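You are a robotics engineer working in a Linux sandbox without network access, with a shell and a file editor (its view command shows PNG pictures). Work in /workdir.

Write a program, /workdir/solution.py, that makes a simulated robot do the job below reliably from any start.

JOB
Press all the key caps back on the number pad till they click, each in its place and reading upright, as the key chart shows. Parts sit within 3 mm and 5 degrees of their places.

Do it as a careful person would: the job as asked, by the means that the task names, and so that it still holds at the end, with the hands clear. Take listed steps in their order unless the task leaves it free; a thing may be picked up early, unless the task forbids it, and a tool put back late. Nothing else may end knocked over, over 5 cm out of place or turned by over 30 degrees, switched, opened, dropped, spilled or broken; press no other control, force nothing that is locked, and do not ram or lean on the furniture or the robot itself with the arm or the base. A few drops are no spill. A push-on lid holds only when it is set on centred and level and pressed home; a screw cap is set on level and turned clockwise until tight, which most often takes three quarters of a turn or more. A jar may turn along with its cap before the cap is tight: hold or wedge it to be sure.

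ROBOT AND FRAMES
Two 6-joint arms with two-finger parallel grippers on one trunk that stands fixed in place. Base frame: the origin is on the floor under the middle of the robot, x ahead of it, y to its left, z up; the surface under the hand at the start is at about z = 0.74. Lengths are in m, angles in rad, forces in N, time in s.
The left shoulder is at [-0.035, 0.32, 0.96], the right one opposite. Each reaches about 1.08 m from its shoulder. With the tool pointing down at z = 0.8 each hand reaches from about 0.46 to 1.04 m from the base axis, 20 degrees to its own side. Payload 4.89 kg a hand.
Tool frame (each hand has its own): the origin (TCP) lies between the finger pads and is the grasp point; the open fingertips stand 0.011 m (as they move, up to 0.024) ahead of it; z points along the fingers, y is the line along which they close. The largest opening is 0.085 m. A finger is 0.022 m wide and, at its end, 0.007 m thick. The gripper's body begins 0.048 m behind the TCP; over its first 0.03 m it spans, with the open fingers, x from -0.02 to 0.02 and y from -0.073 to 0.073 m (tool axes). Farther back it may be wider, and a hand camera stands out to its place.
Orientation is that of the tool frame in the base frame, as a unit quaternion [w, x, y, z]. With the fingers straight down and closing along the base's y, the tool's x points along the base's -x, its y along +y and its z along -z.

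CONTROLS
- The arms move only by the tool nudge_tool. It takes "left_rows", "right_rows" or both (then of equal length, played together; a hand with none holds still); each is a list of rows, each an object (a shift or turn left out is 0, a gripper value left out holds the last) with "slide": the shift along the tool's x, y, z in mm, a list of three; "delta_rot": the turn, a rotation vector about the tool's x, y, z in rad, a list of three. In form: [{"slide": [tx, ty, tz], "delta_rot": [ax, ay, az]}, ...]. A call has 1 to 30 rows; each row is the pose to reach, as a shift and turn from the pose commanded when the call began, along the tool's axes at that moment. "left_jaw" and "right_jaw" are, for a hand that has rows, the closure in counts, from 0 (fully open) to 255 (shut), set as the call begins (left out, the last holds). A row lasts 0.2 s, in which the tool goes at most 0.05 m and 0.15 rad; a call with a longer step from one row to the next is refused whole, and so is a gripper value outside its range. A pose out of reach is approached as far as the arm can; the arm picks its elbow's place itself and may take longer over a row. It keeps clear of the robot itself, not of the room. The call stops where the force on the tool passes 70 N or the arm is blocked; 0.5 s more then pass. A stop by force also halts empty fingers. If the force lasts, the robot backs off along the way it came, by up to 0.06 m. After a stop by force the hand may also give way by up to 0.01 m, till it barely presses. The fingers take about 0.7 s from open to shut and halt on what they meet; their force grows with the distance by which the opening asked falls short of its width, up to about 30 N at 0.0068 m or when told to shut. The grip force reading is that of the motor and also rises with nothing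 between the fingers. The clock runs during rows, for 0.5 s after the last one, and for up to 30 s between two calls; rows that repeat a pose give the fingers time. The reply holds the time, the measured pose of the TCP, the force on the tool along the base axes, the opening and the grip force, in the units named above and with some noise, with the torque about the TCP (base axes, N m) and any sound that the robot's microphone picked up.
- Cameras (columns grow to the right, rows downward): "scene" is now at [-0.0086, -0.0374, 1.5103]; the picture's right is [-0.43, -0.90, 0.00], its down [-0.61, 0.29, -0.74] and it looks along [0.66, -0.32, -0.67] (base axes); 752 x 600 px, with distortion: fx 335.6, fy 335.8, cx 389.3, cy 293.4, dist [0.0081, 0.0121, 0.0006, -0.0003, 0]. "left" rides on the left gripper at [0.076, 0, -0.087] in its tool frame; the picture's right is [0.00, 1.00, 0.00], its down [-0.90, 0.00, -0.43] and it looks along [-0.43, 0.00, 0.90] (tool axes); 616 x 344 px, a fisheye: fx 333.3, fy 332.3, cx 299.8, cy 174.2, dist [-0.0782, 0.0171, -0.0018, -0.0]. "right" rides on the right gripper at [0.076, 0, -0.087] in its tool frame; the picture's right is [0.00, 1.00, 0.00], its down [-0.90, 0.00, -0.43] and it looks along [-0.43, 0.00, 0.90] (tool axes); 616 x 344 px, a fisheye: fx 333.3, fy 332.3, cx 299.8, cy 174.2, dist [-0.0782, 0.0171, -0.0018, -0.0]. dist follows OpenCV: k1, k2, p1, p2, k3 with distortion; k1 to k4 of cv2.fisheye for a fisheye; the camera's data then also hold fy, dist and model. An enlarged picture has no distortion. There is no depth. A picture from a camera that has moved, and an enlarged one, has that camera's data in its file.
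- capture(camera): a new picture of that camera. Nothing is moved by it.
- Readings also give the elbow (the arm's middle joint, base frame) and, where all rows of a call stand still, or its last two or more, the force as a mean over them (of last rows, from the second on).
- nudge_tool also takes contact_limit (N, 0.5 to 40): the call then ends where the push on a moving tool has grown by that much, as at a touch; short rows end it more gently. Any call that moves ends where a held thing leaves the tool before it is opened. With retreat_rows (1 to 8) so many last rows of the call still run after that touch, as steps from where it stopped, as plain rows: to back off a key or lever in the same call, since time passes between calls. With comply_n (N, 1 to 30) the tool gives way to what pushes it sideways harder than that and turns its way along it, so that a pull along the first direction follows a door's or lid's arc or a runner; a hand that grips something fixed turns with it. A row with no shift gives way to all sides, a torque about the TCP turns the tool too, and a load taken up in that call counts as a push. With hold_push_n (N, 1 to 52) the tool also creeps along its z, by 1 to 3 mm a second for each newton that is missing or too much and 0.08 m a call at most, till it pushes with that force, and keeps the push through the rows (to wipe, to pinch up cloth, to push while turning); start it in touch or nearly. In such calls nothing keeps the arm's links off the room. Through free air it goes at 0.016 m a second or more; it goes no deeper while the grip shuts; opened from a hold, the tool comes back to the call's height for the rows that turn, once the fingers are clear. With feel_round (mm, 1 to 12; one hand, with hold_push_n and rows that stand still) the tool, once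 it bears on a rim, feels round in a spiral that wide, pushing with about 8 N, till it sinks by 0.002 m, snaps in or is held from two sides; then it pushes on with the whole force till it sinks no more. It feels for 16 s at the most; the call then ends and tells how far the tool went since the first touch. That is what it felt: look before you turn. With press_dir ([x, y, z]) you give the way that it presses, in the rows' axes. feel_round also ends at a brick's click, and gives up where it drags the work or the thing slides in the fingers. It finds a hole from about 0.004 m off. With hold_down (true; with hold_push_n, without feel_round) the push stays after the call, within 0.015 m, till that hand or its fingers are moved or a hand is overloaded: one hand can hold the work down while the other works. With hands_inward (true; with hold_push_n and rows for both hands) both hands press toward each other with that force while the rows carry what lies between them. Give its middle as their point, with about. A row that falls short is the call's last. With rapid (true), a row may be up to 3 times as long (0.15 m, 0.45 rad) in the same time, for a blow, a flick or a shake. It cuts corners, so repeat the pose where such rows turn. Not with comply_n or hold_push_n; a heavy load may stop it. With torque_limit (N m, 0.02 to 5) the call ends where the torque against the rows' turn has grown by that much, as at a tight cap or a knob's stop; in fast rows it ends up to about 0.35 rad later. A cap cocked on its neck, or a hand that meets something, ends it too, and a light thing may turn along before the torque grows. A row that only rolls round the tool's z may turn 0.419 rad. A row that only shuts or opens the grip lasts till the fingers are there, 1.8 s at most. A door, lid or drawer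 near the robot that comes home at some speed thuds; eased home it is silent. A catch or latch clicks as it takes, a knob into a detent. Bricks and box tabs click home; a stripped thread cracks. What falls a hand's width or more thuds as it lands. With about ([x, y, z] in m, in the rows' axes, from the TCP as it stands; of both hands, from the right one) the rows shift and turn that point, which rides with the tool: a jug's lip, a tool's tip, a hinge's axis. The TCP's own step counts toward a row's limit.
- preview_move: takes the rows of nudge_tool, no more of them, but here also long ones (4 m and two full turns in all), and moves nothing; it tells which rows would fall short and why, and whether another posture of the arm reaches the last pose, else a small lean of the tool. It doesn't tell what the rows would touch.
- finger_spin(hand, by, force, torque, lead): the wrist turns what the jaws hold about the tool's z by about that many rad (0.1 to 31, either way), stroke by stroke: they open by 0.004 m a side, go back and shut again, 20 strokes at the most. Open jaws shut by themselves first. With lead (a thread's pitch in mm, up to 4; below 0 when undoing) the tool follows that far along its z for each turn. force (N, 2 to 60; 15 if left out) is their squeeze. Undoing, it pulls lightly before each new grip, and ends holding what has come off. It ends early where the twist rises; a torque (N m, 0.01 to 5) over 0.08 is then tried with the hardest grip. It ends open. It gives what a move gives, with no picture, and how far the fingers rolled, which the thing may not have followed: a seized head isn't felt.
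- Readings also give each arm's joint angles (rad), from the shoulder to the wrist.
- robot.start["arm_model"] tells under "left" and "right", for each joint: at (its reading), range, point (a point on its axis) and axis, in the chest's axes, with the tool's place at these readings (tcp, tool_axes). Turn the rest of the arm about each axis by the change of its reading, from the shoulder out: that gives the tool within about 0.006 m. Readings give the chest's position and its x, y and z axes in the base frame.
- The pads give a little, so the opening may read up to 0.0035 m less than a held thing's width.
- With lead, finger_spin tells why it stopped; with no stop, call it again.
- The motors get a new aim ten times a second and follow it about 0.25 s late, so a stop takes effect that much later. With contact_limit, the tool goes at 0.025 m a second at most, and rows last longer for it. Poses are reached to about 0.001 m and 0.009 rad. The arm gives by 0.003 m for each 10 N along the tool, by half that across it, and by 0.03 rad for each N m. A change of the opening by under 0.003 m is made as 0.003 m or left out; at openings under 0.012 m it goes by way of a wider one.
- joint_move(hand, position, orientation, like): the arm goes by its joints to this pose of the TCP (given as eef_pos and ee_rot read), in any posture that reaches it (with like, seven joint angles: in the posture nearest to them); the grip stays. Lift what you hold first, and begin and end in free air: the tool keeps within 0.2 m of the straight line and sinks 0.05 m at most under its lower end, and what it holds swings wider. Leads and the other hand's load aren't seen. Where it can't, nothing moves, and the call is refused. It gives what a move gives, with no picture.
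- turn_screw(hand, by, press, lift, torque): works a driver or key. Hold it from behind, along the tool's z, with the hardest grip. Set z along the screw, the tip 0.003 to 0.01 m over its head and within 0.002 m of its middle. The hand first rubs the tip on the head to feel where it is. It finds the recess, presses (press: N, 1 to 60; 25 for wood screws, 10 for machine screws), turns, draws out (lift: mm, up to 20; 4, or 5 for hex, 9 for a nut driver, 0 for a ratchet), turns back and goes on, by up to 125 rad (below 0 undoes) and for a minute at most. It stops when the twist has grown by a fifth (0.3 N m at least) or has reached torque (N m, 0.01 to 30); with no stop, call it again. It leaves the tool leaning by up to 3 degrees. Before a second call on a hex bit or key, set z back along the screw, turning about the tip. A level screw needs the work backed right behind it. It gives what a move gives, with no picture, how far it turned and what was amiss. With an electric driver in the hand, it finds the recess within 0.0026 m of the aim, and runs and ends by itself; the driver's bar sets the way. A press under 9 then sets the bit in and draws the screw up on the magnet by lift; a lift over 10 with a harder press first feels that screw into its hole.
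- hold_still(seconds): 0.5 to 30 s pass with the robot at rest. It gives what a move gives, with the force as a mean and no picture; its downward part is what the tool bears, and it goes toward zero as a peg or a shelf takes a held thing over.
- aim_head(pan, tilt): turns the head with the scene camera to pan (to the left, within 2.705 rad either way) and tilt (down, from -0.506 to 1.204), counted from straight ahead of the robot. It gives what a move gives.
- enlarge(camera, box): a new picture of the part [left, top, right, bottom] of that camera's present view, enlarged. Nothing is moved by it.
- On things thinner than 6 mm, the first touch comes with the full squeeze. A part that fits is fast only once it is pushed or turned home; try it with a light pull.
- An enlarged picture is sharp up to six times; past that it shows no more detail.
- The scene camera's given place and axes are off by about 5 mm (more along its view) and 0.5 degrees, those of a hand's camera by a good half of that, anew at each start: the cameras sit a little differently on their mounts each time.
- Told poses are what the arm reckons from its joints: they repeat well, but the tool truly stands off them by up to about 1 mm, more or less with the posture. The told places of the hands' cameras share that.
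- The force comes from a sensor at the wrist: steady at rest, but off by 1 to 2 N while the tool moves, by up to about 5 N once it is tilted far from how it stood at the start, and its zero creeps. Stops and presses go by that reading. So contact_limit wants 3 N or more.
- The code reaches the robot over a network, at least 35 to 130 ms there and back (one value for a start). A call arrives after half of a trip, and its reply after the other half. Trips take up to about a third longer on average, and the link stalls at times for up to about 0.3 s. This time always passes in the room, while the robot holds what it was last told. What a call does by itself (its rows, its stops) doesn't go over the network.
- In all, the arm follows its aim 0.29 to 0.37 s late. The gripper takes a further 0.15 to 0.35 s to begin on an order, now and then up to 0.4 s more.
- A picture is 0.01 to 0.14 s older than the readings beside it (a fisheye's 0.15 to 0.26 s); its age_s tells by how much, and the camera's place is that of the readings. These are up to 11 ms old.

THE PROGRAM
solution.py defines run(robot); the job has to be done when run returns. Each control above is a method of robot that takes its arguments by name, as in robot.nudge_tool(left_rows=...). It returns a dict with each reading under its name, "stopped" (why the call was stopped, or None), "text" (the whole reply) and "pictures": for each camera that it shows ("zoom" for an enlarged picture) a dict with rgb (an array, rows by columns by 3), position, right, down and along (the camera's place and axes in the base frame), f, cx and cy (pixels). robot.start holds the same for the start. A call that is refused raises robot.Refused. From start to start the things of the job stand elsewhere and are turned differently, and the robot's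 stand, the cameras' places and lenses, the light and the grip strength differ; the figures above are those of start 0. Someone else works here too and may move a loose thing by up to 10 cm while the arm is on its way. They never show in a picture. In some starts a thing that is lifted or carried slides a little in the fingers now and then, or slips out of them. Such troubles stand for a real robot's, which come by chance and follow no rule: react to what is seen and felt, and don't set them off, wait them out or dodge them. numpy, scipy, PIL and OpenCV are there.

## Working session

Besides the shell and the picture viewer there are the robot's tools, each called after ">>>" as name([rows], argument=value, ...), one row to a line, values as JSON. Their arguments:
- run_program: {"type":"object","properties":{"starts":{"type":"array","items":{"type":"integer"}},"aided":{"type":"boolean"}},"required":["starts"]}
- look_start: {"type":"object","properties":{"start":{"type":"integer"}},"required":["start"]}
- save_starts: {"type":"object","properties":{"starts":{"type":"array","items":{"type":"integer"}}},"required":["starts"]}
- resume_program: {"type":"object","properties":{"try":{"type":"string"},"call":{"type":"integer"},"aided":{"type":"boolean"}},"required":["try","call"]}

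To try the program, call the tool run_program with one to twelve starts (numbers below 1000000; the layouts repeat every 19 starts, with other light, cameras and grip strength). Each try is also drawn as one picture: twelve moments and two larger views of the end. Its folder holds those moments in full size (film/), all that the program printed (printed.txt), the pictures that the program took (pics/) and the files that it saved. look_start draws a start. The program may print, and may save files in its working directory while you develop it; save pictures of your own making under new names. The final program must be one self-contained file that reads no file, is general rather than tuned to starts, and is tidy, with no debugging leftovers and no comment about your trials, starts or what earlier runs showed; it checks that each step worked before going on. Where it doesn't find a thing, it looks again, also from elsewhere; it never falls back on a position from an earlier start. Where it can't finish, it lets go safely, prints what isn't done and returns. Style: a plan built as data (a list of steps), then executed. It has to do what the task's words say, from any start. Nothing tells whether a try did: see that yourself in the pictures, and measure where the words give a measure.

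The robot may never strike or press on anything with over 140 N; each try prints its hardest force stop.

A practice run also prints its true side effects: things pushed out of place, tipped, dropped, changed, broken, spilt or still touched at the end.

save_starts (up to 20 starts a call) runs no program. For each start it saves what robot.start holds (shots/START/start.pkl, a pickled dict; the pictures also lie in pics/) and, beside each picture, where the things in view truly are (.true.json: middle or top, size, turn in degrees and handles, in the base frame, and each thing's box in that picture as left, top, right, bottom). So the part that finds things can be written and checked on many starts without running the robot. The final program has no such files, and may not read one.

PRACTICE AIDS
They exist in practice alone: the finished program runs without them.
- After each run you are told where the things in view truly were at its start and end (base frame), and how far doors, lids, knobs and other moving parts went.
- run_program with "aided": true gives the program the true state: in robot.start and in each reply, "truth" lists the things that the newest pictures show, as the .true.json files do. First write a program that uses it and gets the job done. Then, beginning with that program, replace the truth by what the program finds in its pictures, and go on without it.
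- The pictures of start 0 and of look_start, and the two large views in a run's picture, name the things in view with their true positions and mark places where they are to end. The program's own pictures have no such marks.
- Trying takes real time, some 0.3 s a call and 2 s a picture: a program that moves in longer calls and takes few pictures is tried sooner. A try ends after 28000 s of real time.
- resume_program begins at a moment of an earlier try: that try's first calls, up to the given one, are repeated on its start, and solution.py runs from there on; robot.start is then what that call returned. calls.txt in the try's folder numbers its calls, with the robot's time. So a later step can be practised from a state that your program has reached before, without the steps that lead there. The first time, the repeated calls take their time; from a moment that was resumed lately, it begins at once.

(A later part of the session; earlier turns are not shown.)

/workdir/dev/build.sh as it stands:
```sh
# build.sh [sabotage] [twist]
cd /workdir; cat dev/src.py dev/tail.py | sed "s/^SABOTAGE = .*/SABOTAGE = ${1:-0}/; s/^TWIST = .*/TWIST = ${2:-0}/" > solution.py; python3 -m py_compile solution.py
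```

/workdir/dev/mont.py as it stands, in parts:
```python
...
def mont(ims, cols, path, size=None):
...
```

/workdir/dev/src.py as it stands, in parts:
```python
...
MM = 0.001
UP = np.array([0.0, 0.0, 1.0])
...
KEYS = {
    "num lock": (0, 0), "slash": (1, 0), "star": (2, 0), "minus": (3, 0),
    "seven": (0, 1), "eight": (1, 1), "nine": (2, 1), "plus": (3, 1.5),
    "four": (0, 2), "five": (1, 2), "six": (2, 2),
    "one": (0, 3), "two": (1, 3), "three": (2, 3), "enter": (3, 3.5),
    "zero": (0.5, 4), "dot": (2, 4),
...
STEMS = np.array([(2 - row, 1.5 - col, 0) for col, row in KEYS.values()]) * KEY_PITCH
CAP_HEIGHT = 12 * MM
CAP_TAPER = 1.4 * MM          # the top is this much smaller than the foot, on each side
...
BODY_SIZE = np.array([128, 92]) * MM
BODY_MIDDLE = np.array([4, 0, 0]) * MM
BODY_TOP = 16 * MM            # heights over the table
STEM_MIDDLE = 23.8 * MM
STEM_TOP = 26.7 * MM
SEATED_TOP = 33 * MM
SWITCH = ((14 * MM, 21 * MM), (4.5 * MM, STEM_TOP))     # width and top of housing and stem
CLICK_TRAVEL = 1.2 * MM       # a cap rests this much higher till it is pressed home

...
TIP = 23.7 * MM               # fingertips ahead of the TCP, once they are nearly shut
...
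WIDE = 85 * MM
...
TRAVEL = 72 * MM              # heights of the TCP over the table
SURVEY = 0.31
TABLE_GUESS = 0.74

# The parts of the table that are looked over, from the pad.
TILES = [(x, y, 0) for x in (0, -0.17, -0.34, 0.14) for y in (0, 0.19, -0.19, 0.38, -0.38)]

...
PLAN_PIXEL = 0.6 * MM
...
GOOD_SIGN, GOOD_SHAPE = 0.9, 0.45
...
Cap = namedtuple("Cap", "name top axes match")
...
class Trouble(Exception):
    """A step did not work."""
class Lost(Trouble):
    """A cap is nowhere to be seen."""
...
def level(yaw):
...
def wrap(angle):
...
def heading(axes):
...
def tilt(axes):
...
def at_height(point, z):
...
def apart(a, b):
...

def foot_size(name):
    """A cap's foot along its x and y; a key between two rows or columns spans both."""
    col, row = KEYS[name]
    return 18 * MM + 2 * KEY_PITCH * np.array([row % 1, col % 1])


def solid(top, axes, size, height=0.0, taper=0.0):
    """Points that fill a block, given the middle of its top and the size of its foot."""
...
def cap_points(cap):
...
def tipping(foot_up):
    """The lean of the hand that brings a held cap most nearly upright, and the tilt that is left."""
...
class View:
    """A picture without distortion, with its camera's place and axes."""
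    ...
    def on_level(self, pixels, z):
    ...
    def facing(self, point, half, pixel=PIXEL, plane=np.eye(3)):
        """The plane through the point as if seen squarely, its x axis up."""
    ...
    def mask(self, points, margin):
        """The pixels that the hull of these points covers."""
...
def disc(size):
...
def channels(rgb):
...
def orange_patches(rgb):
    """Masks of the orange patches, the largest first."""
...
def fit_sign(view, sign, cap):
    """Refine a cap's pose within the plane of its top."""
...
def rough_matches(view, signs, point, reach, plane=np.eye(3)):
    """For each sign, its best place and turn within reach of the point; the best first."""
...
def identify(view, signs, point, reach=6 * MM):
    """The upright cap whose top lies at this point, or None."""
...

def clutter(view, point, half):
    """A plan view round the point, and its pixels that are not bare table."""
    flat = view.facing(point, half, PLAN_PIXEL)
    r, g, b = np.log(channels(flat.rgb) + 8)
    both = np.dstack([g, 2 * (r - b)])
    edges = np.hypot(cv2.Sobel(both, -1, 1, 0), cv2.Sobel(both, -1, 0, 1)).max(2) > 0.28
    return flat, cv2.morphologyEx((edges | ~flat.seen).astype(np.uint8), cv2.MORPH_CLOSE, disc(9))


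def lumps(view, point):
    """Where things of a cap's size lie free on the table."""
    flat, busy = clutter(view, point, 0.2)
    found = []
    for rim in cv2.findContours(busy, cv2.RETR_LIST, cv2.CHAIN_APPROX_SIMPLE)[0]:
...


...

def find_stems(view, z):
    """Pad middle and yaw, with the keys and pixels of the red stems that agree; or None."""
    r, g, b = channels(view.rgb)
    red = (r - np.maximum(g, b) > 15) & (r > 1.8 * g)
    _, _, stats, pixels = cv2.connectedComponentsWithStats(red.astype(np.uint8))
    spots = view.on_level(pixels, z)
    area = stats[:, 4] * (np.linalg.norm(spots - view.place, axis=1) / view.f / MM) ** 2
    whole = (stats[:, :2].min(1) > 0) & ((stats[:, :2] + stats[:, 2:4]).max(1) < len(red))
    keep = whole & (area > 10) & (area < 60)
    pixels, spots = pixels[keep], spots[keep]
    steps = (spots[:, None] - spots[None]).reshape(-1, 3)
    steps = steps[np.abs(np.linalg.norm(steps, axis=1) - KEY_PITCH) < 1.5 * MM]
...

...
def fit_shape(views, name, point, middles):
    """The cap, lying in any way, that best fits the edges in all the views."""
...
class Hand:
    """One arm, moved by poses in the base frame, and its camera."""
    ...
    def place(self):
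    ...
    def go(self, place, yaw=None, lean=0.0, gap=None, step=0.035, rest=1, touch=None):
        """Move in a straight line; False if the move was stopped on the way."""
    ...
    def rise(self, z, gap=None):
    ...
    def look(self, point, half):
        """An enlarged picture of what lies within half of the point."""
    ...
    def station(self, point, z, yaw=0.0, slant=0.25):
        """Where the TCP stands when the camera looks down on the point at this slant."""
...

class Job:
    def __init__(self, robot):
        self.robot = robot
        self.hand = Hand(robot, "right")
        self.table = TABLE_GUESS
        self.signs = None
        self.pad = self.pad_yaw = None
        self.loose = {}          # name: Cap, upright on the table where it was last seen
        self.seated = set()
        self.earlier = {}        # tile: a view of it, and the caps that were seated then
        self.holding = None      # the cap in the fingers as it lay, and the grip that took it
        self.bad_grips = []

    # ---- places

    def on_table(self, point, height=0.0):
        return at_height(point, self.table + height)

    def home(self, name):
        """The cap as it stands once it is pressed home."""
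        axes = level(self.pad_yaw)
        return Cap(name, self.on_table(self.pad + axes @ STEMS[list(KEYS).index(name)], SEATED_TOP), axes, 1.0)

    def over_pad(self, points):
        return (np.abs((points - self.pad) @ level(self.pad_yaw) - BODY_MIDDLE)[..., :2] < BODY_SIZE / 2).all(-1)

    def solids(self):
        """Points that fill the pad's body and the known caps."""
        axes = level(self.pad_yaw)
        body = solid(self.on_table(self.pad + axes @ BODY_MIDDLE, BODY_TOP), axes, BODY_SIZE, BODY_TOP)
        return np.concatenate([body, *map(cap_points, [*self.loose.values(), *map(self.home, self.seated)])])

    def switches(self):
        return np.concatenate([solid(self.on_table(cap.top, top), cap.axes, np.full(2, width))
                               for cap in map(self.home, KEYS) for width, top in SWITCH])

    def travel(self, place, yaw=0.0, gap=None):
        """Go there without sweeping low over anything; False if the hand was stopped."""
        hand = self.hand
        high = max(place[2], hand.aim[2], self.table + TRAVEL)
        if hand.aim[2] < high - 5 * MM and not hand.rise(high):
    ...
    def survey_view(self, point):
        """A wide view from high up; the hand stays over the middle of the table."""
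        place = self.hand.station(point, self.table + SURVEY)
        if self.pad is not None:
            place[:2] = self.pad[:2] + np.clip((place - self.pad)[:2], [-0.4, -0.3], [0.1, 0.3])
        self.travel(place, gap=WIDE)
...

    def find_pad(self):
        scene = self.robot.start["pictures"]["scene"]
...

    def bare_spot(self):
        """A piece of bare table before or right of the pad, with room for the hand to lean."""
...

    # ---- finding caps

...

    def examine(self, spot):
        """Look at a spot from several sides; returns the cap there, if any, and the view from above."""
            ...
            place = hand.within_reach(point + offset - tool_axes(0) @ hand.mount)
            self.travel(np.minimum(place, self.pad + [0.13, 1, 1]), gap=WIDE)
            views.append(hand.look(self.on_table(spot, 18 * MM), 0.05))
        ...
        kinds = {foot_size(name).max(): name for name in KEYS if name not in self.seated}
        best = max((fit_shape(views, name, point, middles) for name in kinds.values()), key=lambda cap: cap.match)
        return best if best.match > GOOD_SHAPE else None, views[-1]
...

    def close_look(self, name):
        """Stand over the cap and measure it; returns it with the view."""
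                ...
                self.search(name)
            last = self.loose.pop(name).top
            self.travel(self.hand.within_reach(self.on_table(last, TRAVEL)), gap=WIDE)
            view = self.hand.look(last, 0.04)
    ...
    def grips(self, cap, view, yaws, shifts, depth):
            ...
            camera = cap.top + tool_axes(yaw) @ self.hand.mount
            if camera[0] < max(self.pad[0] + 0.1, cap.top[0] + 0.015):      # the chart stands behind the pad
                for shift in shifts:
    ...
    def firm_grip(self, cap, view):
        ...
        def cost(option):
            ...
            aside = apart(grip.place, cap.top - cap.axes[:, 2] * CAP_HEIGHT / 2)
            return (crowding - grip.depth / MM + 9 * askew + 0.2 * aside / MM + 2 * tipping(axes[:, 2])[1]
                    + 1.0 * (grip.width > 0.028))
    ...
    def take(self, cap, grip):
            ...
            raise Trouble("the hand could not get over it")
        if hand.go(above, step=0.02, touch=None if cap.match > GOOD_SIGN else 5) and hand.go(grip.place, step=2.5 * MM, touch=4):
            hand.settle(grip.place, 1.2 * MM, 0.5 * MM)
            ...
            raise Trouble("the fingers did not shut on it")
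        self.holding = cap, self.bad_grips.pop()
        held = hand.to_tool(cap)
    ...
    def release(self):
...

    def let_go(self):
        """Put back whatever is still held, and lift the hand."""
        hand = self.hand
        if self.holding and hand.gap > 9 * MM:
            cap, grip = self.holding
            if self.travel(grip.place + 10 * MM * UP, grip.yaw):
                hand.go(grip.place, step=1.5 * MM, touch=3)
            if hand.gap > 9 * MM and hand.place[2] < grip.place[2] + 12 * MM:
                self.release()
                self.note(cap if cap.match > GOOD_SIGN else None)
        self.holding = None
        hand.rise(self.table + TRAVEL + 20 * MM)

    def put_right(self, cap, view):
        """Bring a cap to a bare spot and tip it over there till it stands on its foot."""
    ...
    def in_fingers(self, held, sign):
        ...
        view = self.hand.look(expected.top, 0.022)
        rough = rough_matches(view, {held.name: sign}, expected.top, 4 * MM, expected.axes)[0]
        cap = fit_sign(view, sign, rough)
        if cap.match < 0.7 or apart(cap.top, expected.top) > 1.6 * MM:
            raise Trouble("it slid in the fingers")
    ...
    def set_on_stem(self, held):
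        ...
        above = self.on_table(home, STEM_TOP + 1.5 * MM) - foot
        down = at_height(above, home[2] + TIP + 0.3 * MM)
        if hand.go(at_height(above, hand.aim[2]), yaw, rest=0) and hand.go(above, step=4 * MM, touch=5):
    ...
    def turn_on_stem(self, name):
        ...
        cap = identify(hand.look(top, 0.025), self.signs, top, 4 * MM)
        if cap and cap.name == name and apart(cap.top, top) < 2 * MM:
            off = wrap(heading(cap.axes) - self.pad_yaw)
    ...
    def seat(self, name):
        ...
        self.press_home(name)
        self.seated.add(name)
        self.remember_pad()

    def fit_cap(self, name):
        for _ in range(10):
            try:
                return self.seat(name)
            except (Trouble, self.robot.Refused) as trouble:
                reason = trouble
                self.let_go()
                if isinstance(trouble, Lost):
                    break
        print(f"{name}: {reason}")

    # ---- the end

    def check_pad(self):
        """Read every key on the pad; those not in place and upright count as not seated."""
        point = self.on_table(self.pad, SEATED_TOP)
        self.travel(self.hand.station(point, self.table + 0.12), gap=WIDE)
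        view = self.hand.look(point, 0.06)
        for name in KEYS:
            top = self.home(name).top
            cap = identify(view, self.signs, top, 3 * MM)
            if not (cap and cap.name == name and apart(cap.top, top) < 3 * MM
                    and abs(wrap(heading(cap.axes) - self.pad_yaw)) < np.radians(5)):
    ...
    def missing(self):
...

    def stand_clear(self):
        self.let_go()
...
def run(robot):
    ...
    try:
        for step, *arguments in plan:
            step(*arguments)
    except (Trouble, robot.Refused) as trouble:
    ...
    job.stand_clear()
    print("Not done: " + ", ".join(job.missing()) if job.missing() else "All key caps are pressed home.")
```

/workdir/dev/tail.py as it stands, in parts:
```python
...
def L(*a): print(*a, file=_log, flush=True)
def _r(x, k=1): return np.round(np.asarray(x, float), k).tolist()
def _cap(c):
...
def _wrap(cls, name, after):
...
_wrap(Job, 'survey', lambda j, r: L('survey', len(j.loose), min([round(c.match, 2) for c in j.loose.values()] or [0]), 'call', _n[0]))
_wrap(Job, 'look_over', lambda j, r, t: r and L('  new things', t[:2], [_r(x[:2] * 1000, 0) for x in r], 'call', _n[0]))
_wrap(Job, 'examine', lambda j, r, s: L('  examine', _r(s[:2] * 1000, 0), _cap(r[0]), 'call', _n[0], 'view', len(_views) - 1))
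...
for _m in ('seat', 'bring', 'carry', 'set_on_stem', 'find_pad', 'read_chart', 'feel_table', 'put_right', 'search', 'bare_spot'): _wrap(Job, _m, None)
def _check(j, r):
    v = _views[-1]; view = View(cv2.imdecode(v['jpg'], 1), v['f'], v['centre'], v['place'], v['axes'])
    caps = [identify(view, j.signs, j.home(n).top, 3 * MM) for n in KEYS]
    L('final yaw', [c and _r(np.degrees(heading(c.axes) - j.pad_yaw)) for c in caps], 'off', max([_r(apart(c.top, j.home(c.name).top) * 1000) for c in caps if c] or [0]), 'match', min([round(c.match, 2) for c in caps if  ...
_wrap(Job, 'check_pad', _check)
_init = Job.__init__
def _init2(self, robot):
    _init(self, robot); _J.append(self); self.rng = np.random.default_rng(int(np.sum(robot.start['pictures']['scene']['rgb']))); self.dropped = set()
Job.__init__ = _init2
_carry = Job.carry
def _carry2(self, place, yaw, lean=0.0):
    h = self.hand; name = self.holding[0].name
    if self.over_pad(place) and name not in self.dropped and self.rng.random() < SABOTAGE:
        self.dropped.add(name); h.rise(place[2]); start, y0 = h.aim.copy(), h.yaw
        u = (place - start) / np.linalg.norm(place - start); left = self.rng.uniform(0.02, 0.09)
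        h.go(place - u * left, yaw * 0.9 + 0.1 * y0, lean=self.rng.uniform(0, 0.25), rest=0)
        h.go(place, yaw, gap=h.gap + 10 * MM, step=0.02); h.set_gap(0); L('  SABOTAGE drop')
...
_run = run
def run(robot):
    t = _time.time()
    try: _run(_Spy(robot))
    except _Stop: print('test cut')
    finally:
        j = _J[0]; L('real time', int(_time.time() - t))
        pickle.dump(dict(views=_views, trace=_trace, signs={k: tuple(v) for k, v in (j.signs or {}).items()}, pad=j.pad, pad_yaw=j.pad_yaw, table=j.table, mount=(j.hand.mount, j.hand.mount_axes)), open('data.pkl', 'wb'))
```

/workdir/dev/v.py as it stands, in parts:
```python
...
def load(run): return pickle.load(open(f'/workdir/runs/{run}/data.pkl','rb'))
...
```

View /tmp/a.png

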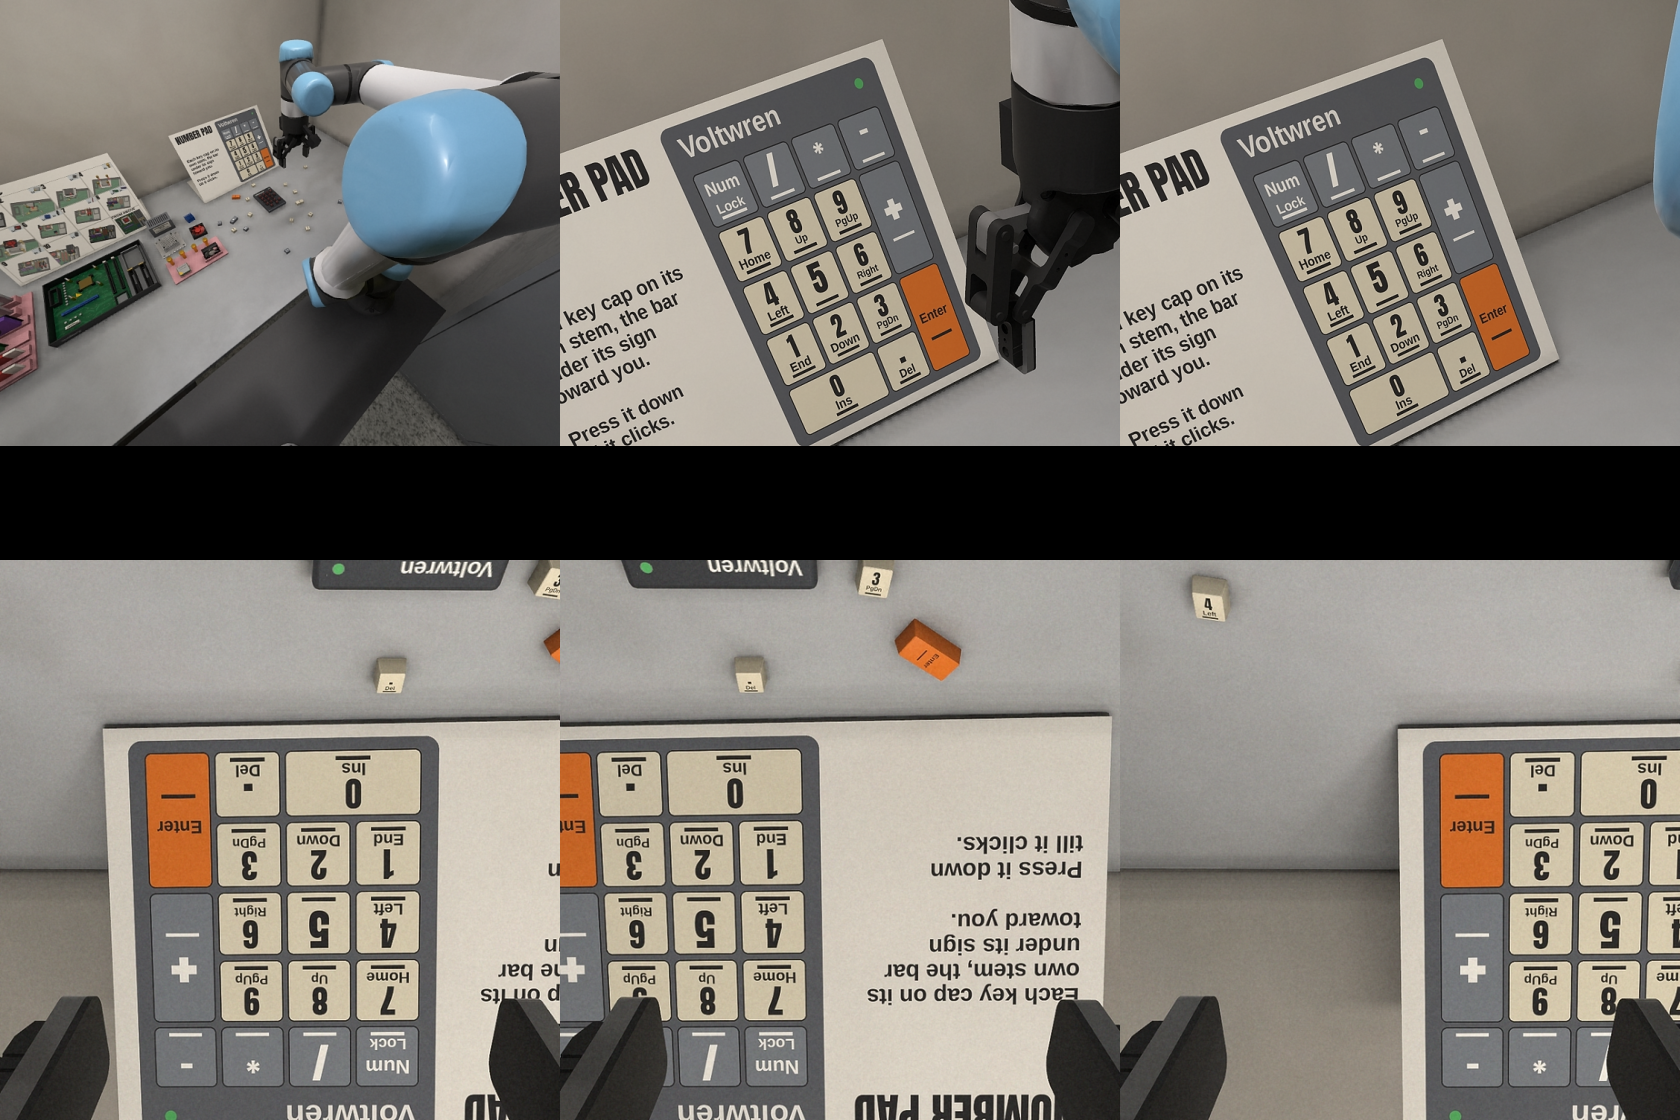

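```bash
cd /workdir; python3 - <<'E'
import json,glob
for s in range(19):
    T={}
    for f in glob.glob(f'shots/{s}/**/*.true.json',recursive=True):
        d=json.load(open(f)); d=d if isinstance(d,list) else d.get('things',d)
        for t in d: T[t['name']]=t
    if s==0:
        for k,t in T.items():
            if 'key cap' not in k: print(k,{a:b for a,b in t.items() if a not in('name','box')})
    pad=[t for k,t in T.items() if 'pad' in k and 'chart' not in k]; ch=[t for k,t in T.items() if 'chart' in k]
    print(s,[(t.get('centre') or t.get('top'),t.get('yaw')) for t in pad+ch])
E
grep -h -A3 "tilt', 1[678][0-9]" runs/014_start10[35]/log.txt | cut -c1-150 | head -40
```

```text
0 []
1 []
2 []
3 []
4 []
5 []
6 []
7 []
8 []
9 []
10 []
11 []
12 []
13 []
14 []
15 []
16 []
17 []
18 []
  examine [576.0, -472.0] ('dot', [575.0, -470.0, 740.0], 'tilt', 178.0, 'hd', -138.0, 0.73) call 775 view 164
  firm [575.0, -470.0, 769.0] yaw -48.0 w 18.2 depth 7.0
  take [-0.1, -0.0, 29.5] gap 0.018 yaw -48.0 lean [64.0, 114.0]
  examine [517.0, -490.0] ('dot', [517.0, -487.0, 748.0], 'tilt', 94.0, 'hd', -37.0, 0.63) call 802 view 169
--
  examine [611.0, -511.0] ('dot', [607.0, -510.0, 756.0], 'tilt', 176.0, 'hd', -96.0, 0.71) call 1758 view 385
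  firm [603.0, -510.0, 786.0] yaw -6.0 w 18.1 depth 7.0
  take [-3.2, -0.0, 29.3] gap 0.018 yaw -6.0 lean [64.0, 119.0]
  examine [477.0, -490.0] ('dot', [476.0, -489.0, 748.0], 'tilt', 95.0, 'hd', -179.0, 0.62) call 1783 view 390
--
  examine [784.0, -581.0] ('dot', [784.0, -580.0, 740.0], 'tilt', 179.0, 'hd', -43.0, 0.72) call 312 view 95
  firm [784.0, -580.0, 769.0] yaw -42.0 w 18.2 depth 7.0
  take [0.1, -0.1, 29.1] gap 0.0175 yaw -42.0 lean [64.0, 115.0]
  examine [659.0, -425.0] ('dot', [660.0, -425.0, 748.0], 'tilt', 94.0, 'hd', -85.0, 0.63) call 337 view 100
--
  examine [684.0, -399.0] ('dot', [682.0, -396.0, 740.0], 'tilt', 179.0, 'hd', 136.0, 0.73) call 651 view 161
  firm [683.0, -396.0, 769.0] yaw -45.0 w 18.2 depth 7.0
  take [-0.0, 0.0, 29.2] gap 0.018 yaw -45.0 lean [64.0, 114.0]
  examine [668.0, -442.0] ('dot', [668.0, -442.0, 748.0], 'tilt', 95.0, 'hd', 135.0, 0.63) call 676 view 166
```

```bash
cd /workdir; ls shots/0 shots/0/pics; python3 - <<'E'
import json,glob
for f in glob.glob('shots/0/**/*.true.json',recursive=True):
    d=json.load(open(f)); print(f,type(d), [t['name'] for t in (d if isinstance(d,list) else d.get('things',[]))][:30])
E
grep -h "^pad" runs/014_*/log.txt; for r in 103 105; do grep "new things (0, 0)" runs/014_start$r/log.txt | head -8 | cut -c1-140; done
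```

```text
shots/0:
pics
start.pkl

shots/0/pics:
000_left.json
000_left.png
000_left.true.json
000_right.json
000_right.png
000_right.true.json
000_scene.json
000_scene.png
000_scene.true.json
shots/0/pics/000_scene.true.json <class 'dict'> ['num lock key cap', 'slash key cap', 'star key cap', 'minus key cap', 'seven key cap', 'eight key cap', 'nine key cap', 'plus key cap', 'four key cap', 'five key cap', 'six key cap', 'one key cap', 'two key cap', 'three key cap', 'enter key cap', 'zero key cap']
shots/0/pics/000_right.true.json <class 'dict'> ['num lock key cap', 'slash key cap', 'star key cap', 'minus key cap', 'seven key cap', 'eight key cap', 'nine key cap', 'plus key cap', 'four key cap', 'five key cap', 'six key cap', 'one key cap', 'two key cap', 'three key cap', 'enter key cap', 'zero key cap']
shots/0/pics/000_left.true.json <class 'dict'> ['num lock key cap', 'slash key cap', 'star key cap', 'minus key cap', 'seven key cap', 'eight key cap', 'nine key cap', 'plus key cap', 'four key cap', 'five key cap', 'six key cap', 'one key cap', 'two key cap', 'three key cap', 'enter key cap', 'zero key cap']
pad [657.4, -489.7, 763.7] 0.08 table 739.9 mount [75.7, -2.9, -90.9] call 41
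pad [657.7, -439.2, 763.6] 0.13 table 739.8 mount [73.5, 0.6, -80.2] call 37
pad [808.3, -439.8, 763.8] -0.08 table 740.0 mount [76.2, -2.2, -87.6] call 38
  new things (0, 0) [[646.0, -480.0], [818.0, -649.0]] call 448
  new things (0, 0) [[646.0, -482.0], [634.0, -541.0], [674.0, -512.0], [666.0, -451.0]] call 474
  new things (0, 0) [[522.0, -496.0], [632.0, -541.0], [674.0, -510.0], [645.0, -473.0]] call 652
  new things (0, 0) [[576.0, -472.0], [632.0, -488.0], [626.0, -541.0], [670.0, -511.0]] call 766
  new things (0, 0) [[521.0, -502.0], [635.0, -541.0], [644.0, -473.0], [672.0, -512.0]] call 887
  new things (0, 0) [[646.0, -503.0], [634.0, -541.0], [645.0, -473.0], [645.0, -451.0]] call 969
  new things (0, 0) [[645.0, -503.0], [623.0, -542.0], [645.0, -449.0], [816.0, -655.0]] call 1036
  new things (0, 0) [[646.0, -502.0], [624.0, -542.0], [645.0, -449.0], [817.0, -650.0]] call 1197
  new things (0, 0) [[813.0, -463.0], [984.0, -260.0], [988.0, -556.0]] call 172
  new things (0, 0) [[986.0, -259.0], [990.0, -600.0], [830.0, -383.0]] call 255
  new things (0, 0) [[784.0, -581.0]] call 303
  new things (0, 0) [[815.0, -440.0]] call 485
  new things (0, 0) [[983.0, -602.0], [991.0, -260.0], [821.0, -344.0]] call 568
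  new things (0, 0) [[684.0, -399.0], [985.0, -602.0]] call 642
  new things (0, 0) [[796.0, -412.0]] call 727
  new things (0, 0) [[796.0, -412.0], [985.0, -259.0], [982.0, -613.0]] call 788
```

```bash
cd /workdir; python3 - <<'E'
import cv2,sys
sys.path.insert(0,'dev')
from mont import mont
import glob
ims=[]
for s in (0,2,4,5,8,10,12,15,17):
    f=glob.glob(f'shots/{s}/pics/*scene.png')[0]
    im=cv2.imread(f)[90:440,130:640]; cv2.putText(im,str(s),(5,25),0,0.8,(0,255,255),2); ims.append(im)
mont(ims,3,'/tmp/a.png')
E
```

```text
(no output)
```

View /tmp/a.png

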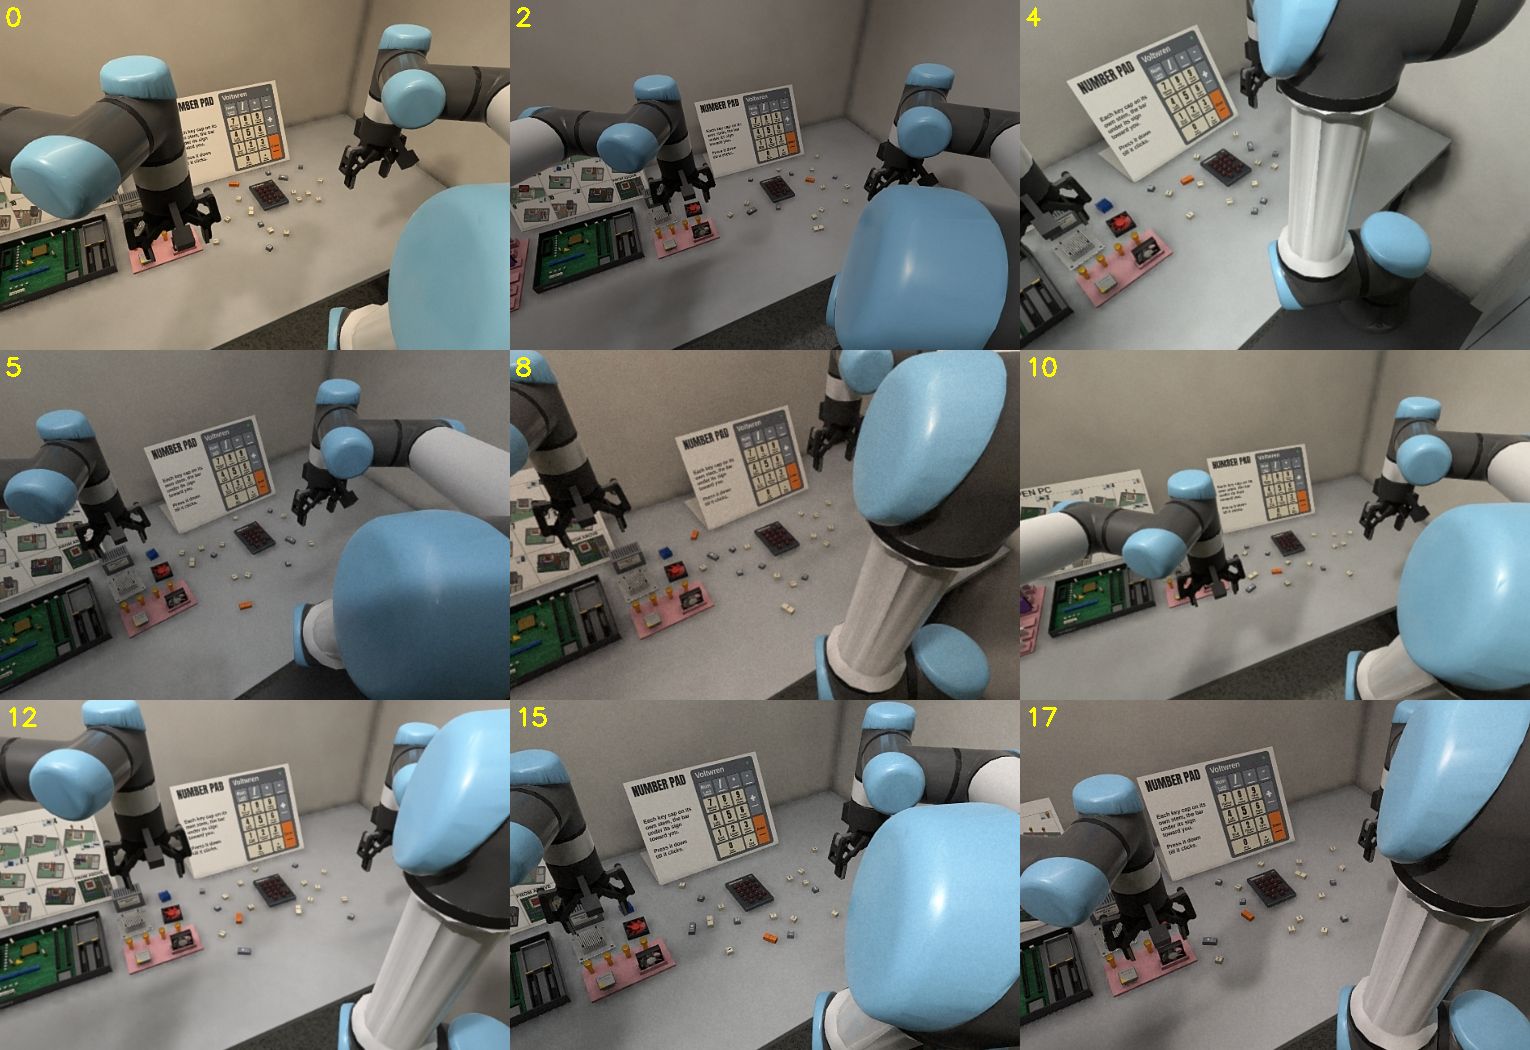

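```bash
cd /workdir; cp dev/src.py dev/src_v2.py; python3 - <<'E'
import re
s=open('dev/src.py').read()
def rep(a,b,n=1):
    global s
    assert s.count(a)==n,(s.count(a),a)
    s=s.replace(a,b)
def between(a,b,new):
    global s
    i=s.index(a); j=s.index(b,i)
    s=s[:i]+new+s[j:]

rep('''TABLE_GUESS = 0.74
''','''TABLE_GUESS = 0.74
PATIENCE = 3600               # seconds, after which nothing is tried a second time
''')
rep('''# The parts of the table that are looked over, from the pad.
''','''# The parts of the table that are looked over, from where the pad lies at first.
''')
rep('''def foot_size(name):''','''def stem_of(name):
    return STEMS[list(KEYS).index(name)]


def foot_size(name):''')

between('def clutter(view','def lumps(','''def find_sign(view, name, sign, point, reach, plane=np.eye(3)):
    """The cap with this sign that fits best within reach of the point."""
    return fit_sign(view, sign, rough_matches(view, {name: sign}, point, reach, plane)[0])


def clutter(view, point, half, yaw=0.0):
    """A plan view round the point, and its pixels that are not bare table."""
    flat = view.facing(point, half, PLAN_PIXEL, level(yaw))
    r, g, b = np.log(channels(flat.rgb) + 8)
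    both = np.dstack([g, 2 * (r - b)])
    edges = np.hypot(cv2.Sobel(both, -1, 1, 0), cv2.Sobel(both, -1, 0, 1)).max(2) > 0.28
    return flat, cv2.morphologyEx((edges | ~flat.seen).astype(np.uint8), cv2.MORPH_CLOSE, disc(9))


''')
between('def lumps(','def find_stems(','''def lumps(flat, busy, z):
    """Where a plan view shows things of a cap's size lying free on the table."""
    found = []
    for rim in cv2.findContours(busy, cv2.RETR_LIST, cv2.CHAIN_APPROX_SIMPLE)[0]:
        middle, size, _ = cv2.minAreaRect(rim)
        short, long = np.sort(size) * PLAN_PIXEL / MM
        if cv2.contourArea(rim, True) < 0 and 10 < short < 32 and 14 < long < 52:
            found.append(flat.on_level(middle, z))
    return found


def changes(earlier, flat, watched, z):
    """Where, among the watched pixels, a plan view differs from an earlier one; the plainest first."""
    now, then = (np.log(channels(view.rgb) + 15).transpose(1, 2, 0) for view in (flat, earlier))
    both = cv2.erode((flat.seen & earlier.seen).astype(np.uint8), disc(21)) > 0
    if not both.any():
        return []
    now -= np.median((now - then)[both], axis=0)
    off = np.maximum(now - cv2.dilate(then, disc(5)), cv2.erode(then, disc(5)) - now).max(2)
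    weight = cv2.GaussianBlur(((off > 0.07) & (watched > 0) & both).astype(np.float32), (0, 0), 12)
    peaks = np.argwhere((weight == cv2.dilate(weight, disc(41))) & (weight > 0.1))
    return list(flat.on_level(peaks[np.argsort(-weight[tuple(peaks.T)])][:4, ::-1], z))


def red_spots(view, z):
    """Pixels and places of the red spots that have a stem's size."""
    r, g, b = channels(view.rgb)
    red = (r - np.maximum(g, b) > 15) & (r > 1.8 * g)
    _, _, stats, pixels = cv2.connectedComponentsWithStats(red.astype(np.uint8))
    spots = view.on_level(pixels, z)
    area = stats[:, 4] * (np.linalg.norm(spots - view.place, axis=1) / view.f / MM) ** 2
    whole = (stats[:, :2].min(1) > 0) & ((stats[:, :2] + stats[:, 2:4]).max(1) < len(red))
    keep = whole & (area > 10) & (area < 60)
    return pixels[keep], spots[keep]


''')
between('''    r, g, b = channels(view.rgb)
    red = (r - np.maximum(g, b) > 15) & (r > 1.8 * g)
    _, _, stats, pixels = cv2.connectedComponentsWithStats(red.astype(np.uint8))
    spots = view.on_level(pixels, z)
    area = stats[:, 4] * (np.linalg.norm(spots - view.place, axis=1) / view.f / MM) ** 2
    whole = (stats[:, :2].min(1) > 0) & ((stats[:, :2] + stats[:, 2:4]).max(1) < len(red))
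    keep = whole & (area > 10) & (area < 60)
    pixels, spots = ''','    steps = (spots[:, None]','    pixels, spots = red_spots(view, z)\n')

between('class Job:','    def travel(','''class Job:
    def __init__(self, robot):
        self.robot = robot
        self.hand = Hand(robot, "right")
        self.table = TABLE_GUESS
        self.signs = None
        self.pad = self.pad_yaw = None
        self.origin = None       # where the pad lay at first
        self.loose = {}          # name: Cap, upright on the table where it was last seen
        self.seated = set()      # the caps that have clicked
        self.done = set()        # those of them that were last seen in place and upright
        self.tile_plans = {}     # the first plan view of each tile
        self.pad_plan = None     # a plan view of the pad with nothing astray on it
        self.holding = None      # the grip that took the cap now in the fingers
        self.bad_grips = []
        self.bad_spots = []      # where a closer look showed no cap
        self.lost_at = None

    # ---- places

    def on_table(self, point, height=0.0):
        return at_height(point, self.table + height)

    def home(self, name):
        """The cap as it stands once it is pressed home."""
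        axes = level(self.pad_yaw)
        return Cap(name, self.on_table(self.pad + axes @ stem_of(name), SEATED_TOP), axes, 1.0)

    def over_pad(self, points):
        return (np.abs((points - self.pad) @ level(self.pad_yaw) - BODY_MIDDLE)[..., :2] < BODY_SIZE / 2).all(-1)

    def body(self):
        axes = level(self.pad_yaw)
        return solid(self.on_table(self.pad + axes @ BODY_MIDDLE, BODY_TOP), axes, BODY_SIZE, BODY_TOP)

    def solids(self):
        """Points that fill the pad's body and the known caps."""
        return np.concatenate([self.body(), *map(cap_points, [*self.loose.values(), *map(self.home, self.seated)])])

    def switches(self):
        return np.concatenate([solid(self.on_table(cap.top, top), cap.axes, np.full(2, width))
                               for cap in map(self.home, KEYS) for width, top in SWITCH])

''')
rep('''        if self.pad is not None:
            place[:2] = self.pad[:2] + np.clip((place - self.pad)[:2], [-0.4, -0.3], [0.1, 0.3])''','''        if self.origin is not None:
            place[:2] = self.origin[:2] + np.clip((place - self.origin)[:2], [-0.4, -0.3], [0.1, 0.3])''')

between('    def find_pad(self):','    def bare_spot(','''    def pad_in(self, view, point):
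        """The pad's middle and yaw, told by a seated cap or else by the bare stems; or None."""
        for name in sorted(self.seated)[:3]:
            cap = rough_matches(view, {name: self.signs[name]}, self.on_table(point, SEATED_TOP), 0.13)[0]
            cap = identify(self.hand.look(cap.top, 0.05), self.signs, cap.top)
            if cap and cap.name == name:
                return cap.top - cap.axes @ stem_of(name), heading(cap.axes)
        return find_stems(view, self.table + STEM_MIDDLE)

    def find_pad(self):
        """Look for it from high up: round its last place, or round where the head looks."""
        scene = self.robot.start["pictures"]["scene"]
        gaze = scene["position"] + scene["along"] * (self.table - scene["position"][2]) / scene["along"][2]
        for dx, dy in ((0, 0), (1, 0), (-1, 0), (0, 1), (0, -1), (1, -1), (1, 1), (-1, 1), (-1, -1)):
            point = self.on_table(gaze if self.pad is None else self.pad) + 0.15 * np.array([dx, dy, 0])
            found = self.pad_in(self.survey_view(point), point)
            if found:
                self.pad, self.pad_yaw = self.on_table(found[0], STEM_MIDDLE), found[1]
                self.origin = self.pad if self.origin is None else self.origin
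                return
        raise Trouble("the number pad was not found")

    def chart_pictures(self):
        """Pictures that may show the chart: the head's, with the arm in several places, then the hand's."""
        for side in (None, -0.25, 0.0):
            if side is not None:
                self.travel(self.on_table(self.pad + [-0.2, side, 0], SURVEY))
            rgb = self.robot.capture(camera="scene")["pictures"]["scene"]["rgb"]
            for patch in orange_patches(rgb):
                pixels = np.argwhere(patch)[:, ::-1]
                tall = np.ptp(pixels[:, 1]) + 1
                middle = pixels.mean(0) - tall * np.array([0.9, 0.7])
                for half in (2.2 * tall, 3.0 * tall):
                    box = np.clip([middle - half, middle + half], 0, rgb.shape[1::-1]).astype(int)
                    if np.diff(box, axis=0).min() >= 60:
                        yield self.robot.enlarge(camera="scene", box=box.ravel().tolist())["pictures"]["zoom"]["rgb"]
        for side in (-0.09, -0.02, 0.06):
            self.hand.go(self.on_table(self.pad + [-0.06, side, 0], 0.26), 0.0, lean=-0.9, rest=2)
            for half in (0.15, 0.25):
                yield self.hand.look(self.on_table(self.pad + [0.23, side, 0], 0.13), half).rgb

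    def read_chart(self):
        self.signs = next(filter(None, map(chart_signs, self.chart_pictures())), None)
        if not self.signs:
            raise Trouble("the key chart could not be read")

''')

between('    # ---- finding caps','    def examine(','''    def look_at_pad(self):
        """Measure anew where the loose pad lies and what is on it; returns a plan view and the keys not seen."""
        for enough in (12, 8):
            point = self.on_table(self.pad, SEATED_TOP)
            self.travel(self.hand.station(point, self.table + 0.16, slant=0.33), gap=WIDE)
            view = self.hand.look(point, 0.075)
            caps = [find_sign(view, name, self.signs[name], self.home(name).top, 4 * MM) for name in self.seated]
            caps = {cap.name: cap for cap in caps if cap.match > GOOD_SIGN}
            stems = {name: spot for spot in red_spots(view, self.table + STEM_MIDDLE)[1] for name in KEYS
                     if name not in caps and apart(spot, self.home(name).top) < 4 * MM}
            marks = {**stems, **{name: cap.top for name, cap in caps.items()}}
            if len(marks) >= enough:
                break
            self.find_pad()
        else:
            raise Trouble("the pad's keys could not be seen")
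        grid, seen = np.array([stem_of(name) for name in marks]), np.array(list(marks.values()))

        def pose(x):
            return self.pad + at_height(x, 0) * MM, self.pad_yaw + x[2] * 0.01

        def misfit(x):
            pad, yaw = pose(x)
            return (pad + grid @ level(yaw).T - seen)[:, :2].ravel() / MM

        self.pad, self.pad_yaw = pose(least_squares(misfit, np.zeros(3), loss="soft_l1", f_scale=0.2).x)
        self.seated -= set(stems)
        self.done = {name for name, cap in caps.items() if apart(cap.top, self.home(name).top) < 3 * MM
                     and abs(wrap(heading(cap.axes) - self.pad_yaw)) < np.radians(5)}
        plan = clutter(view, self.on_table(self.pad, SEATED_TOP), 0.085, self.pad_yaw)[0]
        return plan, [name for name in KEYS if name not in marks]

    def check_pad(self):
        self.pad_plan = self.look_at_pad()[0]

    # ---- finding caps

    def note(self, cap):
        """Note a cap that stands upright on the table, in the place of any other noted there."""
        if not cap or cap.name in self.seated or self.over_pad(cap.top):
            return False
        self.loose = {name: other for name, other in self.loose.items() if apart(other.top, cap.top) > 12 * MM}
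        self.loose[cap.name] = cap
        return True

    def look_over(self, tile, wanted=None):
        """Note the upright caps in one part of the table; returns where else something new lies."""
        point = self.on_table(self.origin + tile, CAP_HEIGHT / 2)
        view = self.survey_view(point)
        flat, busy = clutter(view, point, 0.2)

        def new_things():
            known = [np.r_[self.body(), self.body() + (SEATED_TOP - BODY_TOP) * UP],
                     *map(cap_points, self.loose.values())]
            watched = (busy > 0) & ~np.any([flat.mask(points, 7) for points in known], 0)
            return changes(self.tile_plans.setdefault(tile, flat), flat, watched, point[2])

        def read(spot):
            if not self.over_pad(spot) and all(apart(spot, cap.top) > 8 * MM for cap in self.loose.values()):
                top = self.on_table(spot, CAP_HEIGHT)
                self.note(identify(self.hand.look(top, 0.05), self.signs, top, 12 * MM))

        for spot in lumps(flat, busy, point[2]) + new_things():
            read(spot)
        if wanted and wanted not in self.loose:
            read(rough_matches(view, {wanted: self.signs[wanted]}, self.on_table(point, CAP_HEIGHT), 0.13)[0].top)
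        return new_things()

    def survey(self):
        """Look over the whole table, tile by neighbouring tile."""
        for tile in sorted(TILES, key=lambda tile: (tile[0], tile[1] * (-1) ** round(tile[0] / 0.16))):
            self.look_over(tile)

    def can_rest(self, cap):
        """Whether a cap could lie so: flat on the table, or propped by the pad or by other caps."""
        points = cap_points(cap)
        gaps = cKDTree(np.r_[self.solids(), self.switches()]).query(points)[0]
        on_a_face = np.abs(tilt(cap.axes) - RESTING_TILTS).min() < 0.17
        flat = on_a_face and abs(points[:, 2].min() - self.table) < 3 * MM
        return (flat or gaps.min() < 3 * MM) and np.mean(gaps < 1.5 * MM) < 0.4

''')
rep('''CLICK_TRAVEL =''','''RESTING_TILTS = np.array([0, np.pi / 2 + CAP_TAPER / CAP_HEIGHT, np.pi])
CLICK_TRAVEL =''')
rep("self.travel(np.minimum(place, self.pad + [0.13, 1, 1]), gap=WIDE)","self.travel(np.minimum(place, self.origin + [0.13, 1, 1]), gap=WIDE)")
between('        best = max((fit_shape','    def close_look(','''        fits = [fit_shape(views, name, point, middles) for name in kinds.values()]
        fits = [cap for cap in fits if cap.match > GOOD_SHAPE and self.can_rest(cap)]
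        return max(fits, key=lambda cap: cap.match, default=None), views[-1]

    def leads(self, name):
        """Lists of spots where a stray cap may lie: on the pad, tile by tile, and last the doubtful ones."""
        plan, hidden = self.look_at_pad()
        yield [spot for spot in changes(self.pad_plan, plan, plan.seen, self.table + STEM_TOP) if self.over_pad(spot)]
        doubtful = [self.home(key).top for key in hidden]
        for tile in sorted(TILES, key=lambda tile: apart(self.origin + tile, self.lost_at)):
            likely = []
            for spot in self.look_over(tile, name):
                near_chart = spot[0] > self.origin[0] + 0.15
                seen_before = any(apart(spot, other) < 12 * MM for other in self.bad_spots)
                (doubtful if near_chart or seen_before else likely).append(spot)
            yield likely
        yield [spot for k, spot in enumerate(doubtful) if all(apart(spot, other) > 12 * MM for other in doubtful[:k])][:10]

    def search(self, name):
        """Look for a cap till it is known to stand upright; caps that lie badly are put right on the way."""
        for spots in self.leads(name):
            for spot in spots:
                if name not in self.loose and self.has_time():
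                    cap, view = self.examine(spot)
                    if cap:
                        self.put_right(cap, view)
                    else:
                        self.bad_spots.append(spot)
            if name in self.loose:
                return
        raise Lost("it was not found")

''')
rep('''            last = self.loose.pop(name).top
''','''            last = self.lost_at = self.loose.pop(name).top
''')
rep("camera[0] < max(self.pad[0] + 0.1,","camera[0] < max(self.origin[0] + 0.1,")
rep("+ 2 * tipping(axes[:, 2])[1]","+ 4 * tipping(axes[:, 2])[1]")
rep("if hand.go(above, step=0.02, touch=None if cap.match > GOOD_SIGN else 5) and hand.go","if hand.go(above, step=5 * MM, touch=5) and hand.go")
rep("self.holding = cap, self.bad_grips.pop()","self.holding = self.bad_grips.pop()")
between('    def let_go(self):','    def put_right(','''    def let_go(self):
        """Put back whatever is still held, and lift the hand."""
        hand, grip = self.hand, self.holding
        if grip and hand.gap > 9 * MM:
            if self.travel(grip.place + 10 * MM * UP, grip.yaw):
                hand.go(grip.place, step=1.5 * MM, touch=3)
            if hand.gap > 9 * MM and hand.place[2] < grip.place[2] + 12 * MM:
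                self.release()
        self.holding, self.lost_at = None, hand.place
        hand.rise(self.table + TRAVEL + 20 * MM)

''')
rep('''        rough = rough_matches(view, {held.name: sign}, expected.top, 4 * MM, expected.axes)[0]
        cap = fit_sign(view, sign, rough)
''','''        cap = find_sign(view, held.name, sign, expected.top, 4 * MM, expected.axes)
''')
rep("home[2] + TIP + 0.3 * MM)","home[2] + TIP + 0.5 * MM)")
rep("apart(cap.top, top) < 2 * MM:","apart(cap.top, top) < 2.5 * MM:")
between('''        self.seated.add(name)
''','    def stand_clear(','''        self.seated.add(name)

    def has_time(self):
        return self.hand.reply["clock"] < PATIENCE

    def fit_cap(self, name):
        """Seat one cap and check the pad; after a trouble, look again and try anew."""
        for attempts_left in reversed(range(10)):
            try:
                self.seat(name)
                break
            except (Trouble, self.robot.Refused) as trouble:
                self.let_go()
                self.look_at_pad()
                if isinstance(trouble, Lost) or not attempts_left or not self.has_time():
                    print(f"{name}: {trouble}")
                    return
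        self.check_pad()

    def fit_the_rest(self):
        for name in KEYS:
            if name not in self.seated and self.has_time():
                self.fit_cap(name)

''')
between('def run(robot):','    try:\n        for step','''def run(robot):
    job = Job(robot)
    plan = [(job.clear_left_arm,), (job.find_pad,), (job.read_chart,), (job.feel_table,),
            (job.measure_pad,), (job.check_pad,), (job.survey,),
            *((job.fit_cap, name) for name in KEYS),
            (job.fit_the_rest,)]
''')
rep('''    print("Not done: " + ", ".join(job.missing()) if job.missing() else "All key caps are pressed home.")''','''    left = [name for name in KEYS if name not in job.done]
    print("Not done: " + ", ".join(left) if left else "All key caps are pressed home.")''')
rep("self.origin = self.pad if self.origin is None else self.origin\n","self.origin = self.lost_at = self.pad if self.origin is None else self.origin\n")
open('dev/src.py','w').write(s)

t=open('dev/tail.py').read()
t=t.replace("lambda j, r, t: r and L('  new things'","lambda j, r, t, w=None: r and L('  new things'")
i=t.index('def _check(j, r):'); k=t.index('_init = Job.__init__')
t=t[:i]+'''def _check(j, r):
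    L('  pad', _r((j.pad - j.first[0])[:2] * 1000, 2), _r(np.degrees(j.pad_yaw - j.first[1]), 2), 'hidden', r[1], 'undone', sorted(j.seated - j.done), 'clock', int(j.hand.reply['clock']), 'view', len(_views) - 1)
    if len(j.seated) == 17:
        v = _views[-1]; view = View(cv2.imdecode(v['jpg'], 1), v['f'], v['centre'], v['place'], v['axes'])
        caps = [identify(view, j.signs, j.home(n).top, 3 * MM) for n in KEYS]
        L('final yaw', [c and _r(np.degrees(heading(c.axes) - j.pad_yaw)) for c in caps], 'match', min([round(c.match, 2) for c in caps if c] or [0]))
_wrap(Job, 'look_at_pad', _check)
_wrap(Job, 'measure_pad', lambda j, r: setattr(j, 'first', (j.pad, j.pad_yaw)))
_wrap(Job, 'measure_pad', lambda j, r: L('still', [j.robot.hold_still(seconds=s)['right_ft_force'][2] for s in (0.5, 0.5, 0.5, 1, 1, 1, 2, 2)]))
_wrap(Job, 'can_rest', lambda j, r, c: r or L('  cannot rest', _cap(c)))
_chg = changes
def changes(a, b, w, z):
    r = _chg(a, b, w, z)
    if r and len(w) < 400: L('  pad changes', [_r(x[:2] * 1000, 0) for x in r])
    return r
'''+t[k:]
t=t.replace("h = self.hand; name = self.holding[0].name","h = self.hand; name = len(self.seated)")
open('dev/tail.py','w').write(t)
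E
sh dev/build.sh 0.2 0.1; python3 -m pyflakes dev/src.py 2>/dev/null; grep -n "clock" dev/src.py
python3 - <<'E'
import pickle
d=pickle.load(open('/workdir/shots/0/start.pkl','rb')); print([k for k in d])
E
```

```text
237:    """Corners of the chart's dark panel round this Enter key, clockwise from top left."""
1147:        return self.hand.reply["clock"] < PATIENCE
['stopped', 'text', 'clock', 'left_eef_pos', 'left_ee_rot', 'left_ft_force', 'left_ft_torque', 'left_finger_gap', 'left_gripper_force', 'left_joint angles', 'left_elbow', 'right_eef_pos', 'right_ee_rot', 'right_ft_force', 'right_ft_torque', 'right_finger_gap', 'right_gripper_force', 'right_joint angles', 'right_elbow', 'chest position', 'chest axes', 'head pan, tilt', 'pictures', 'arm_model']
```

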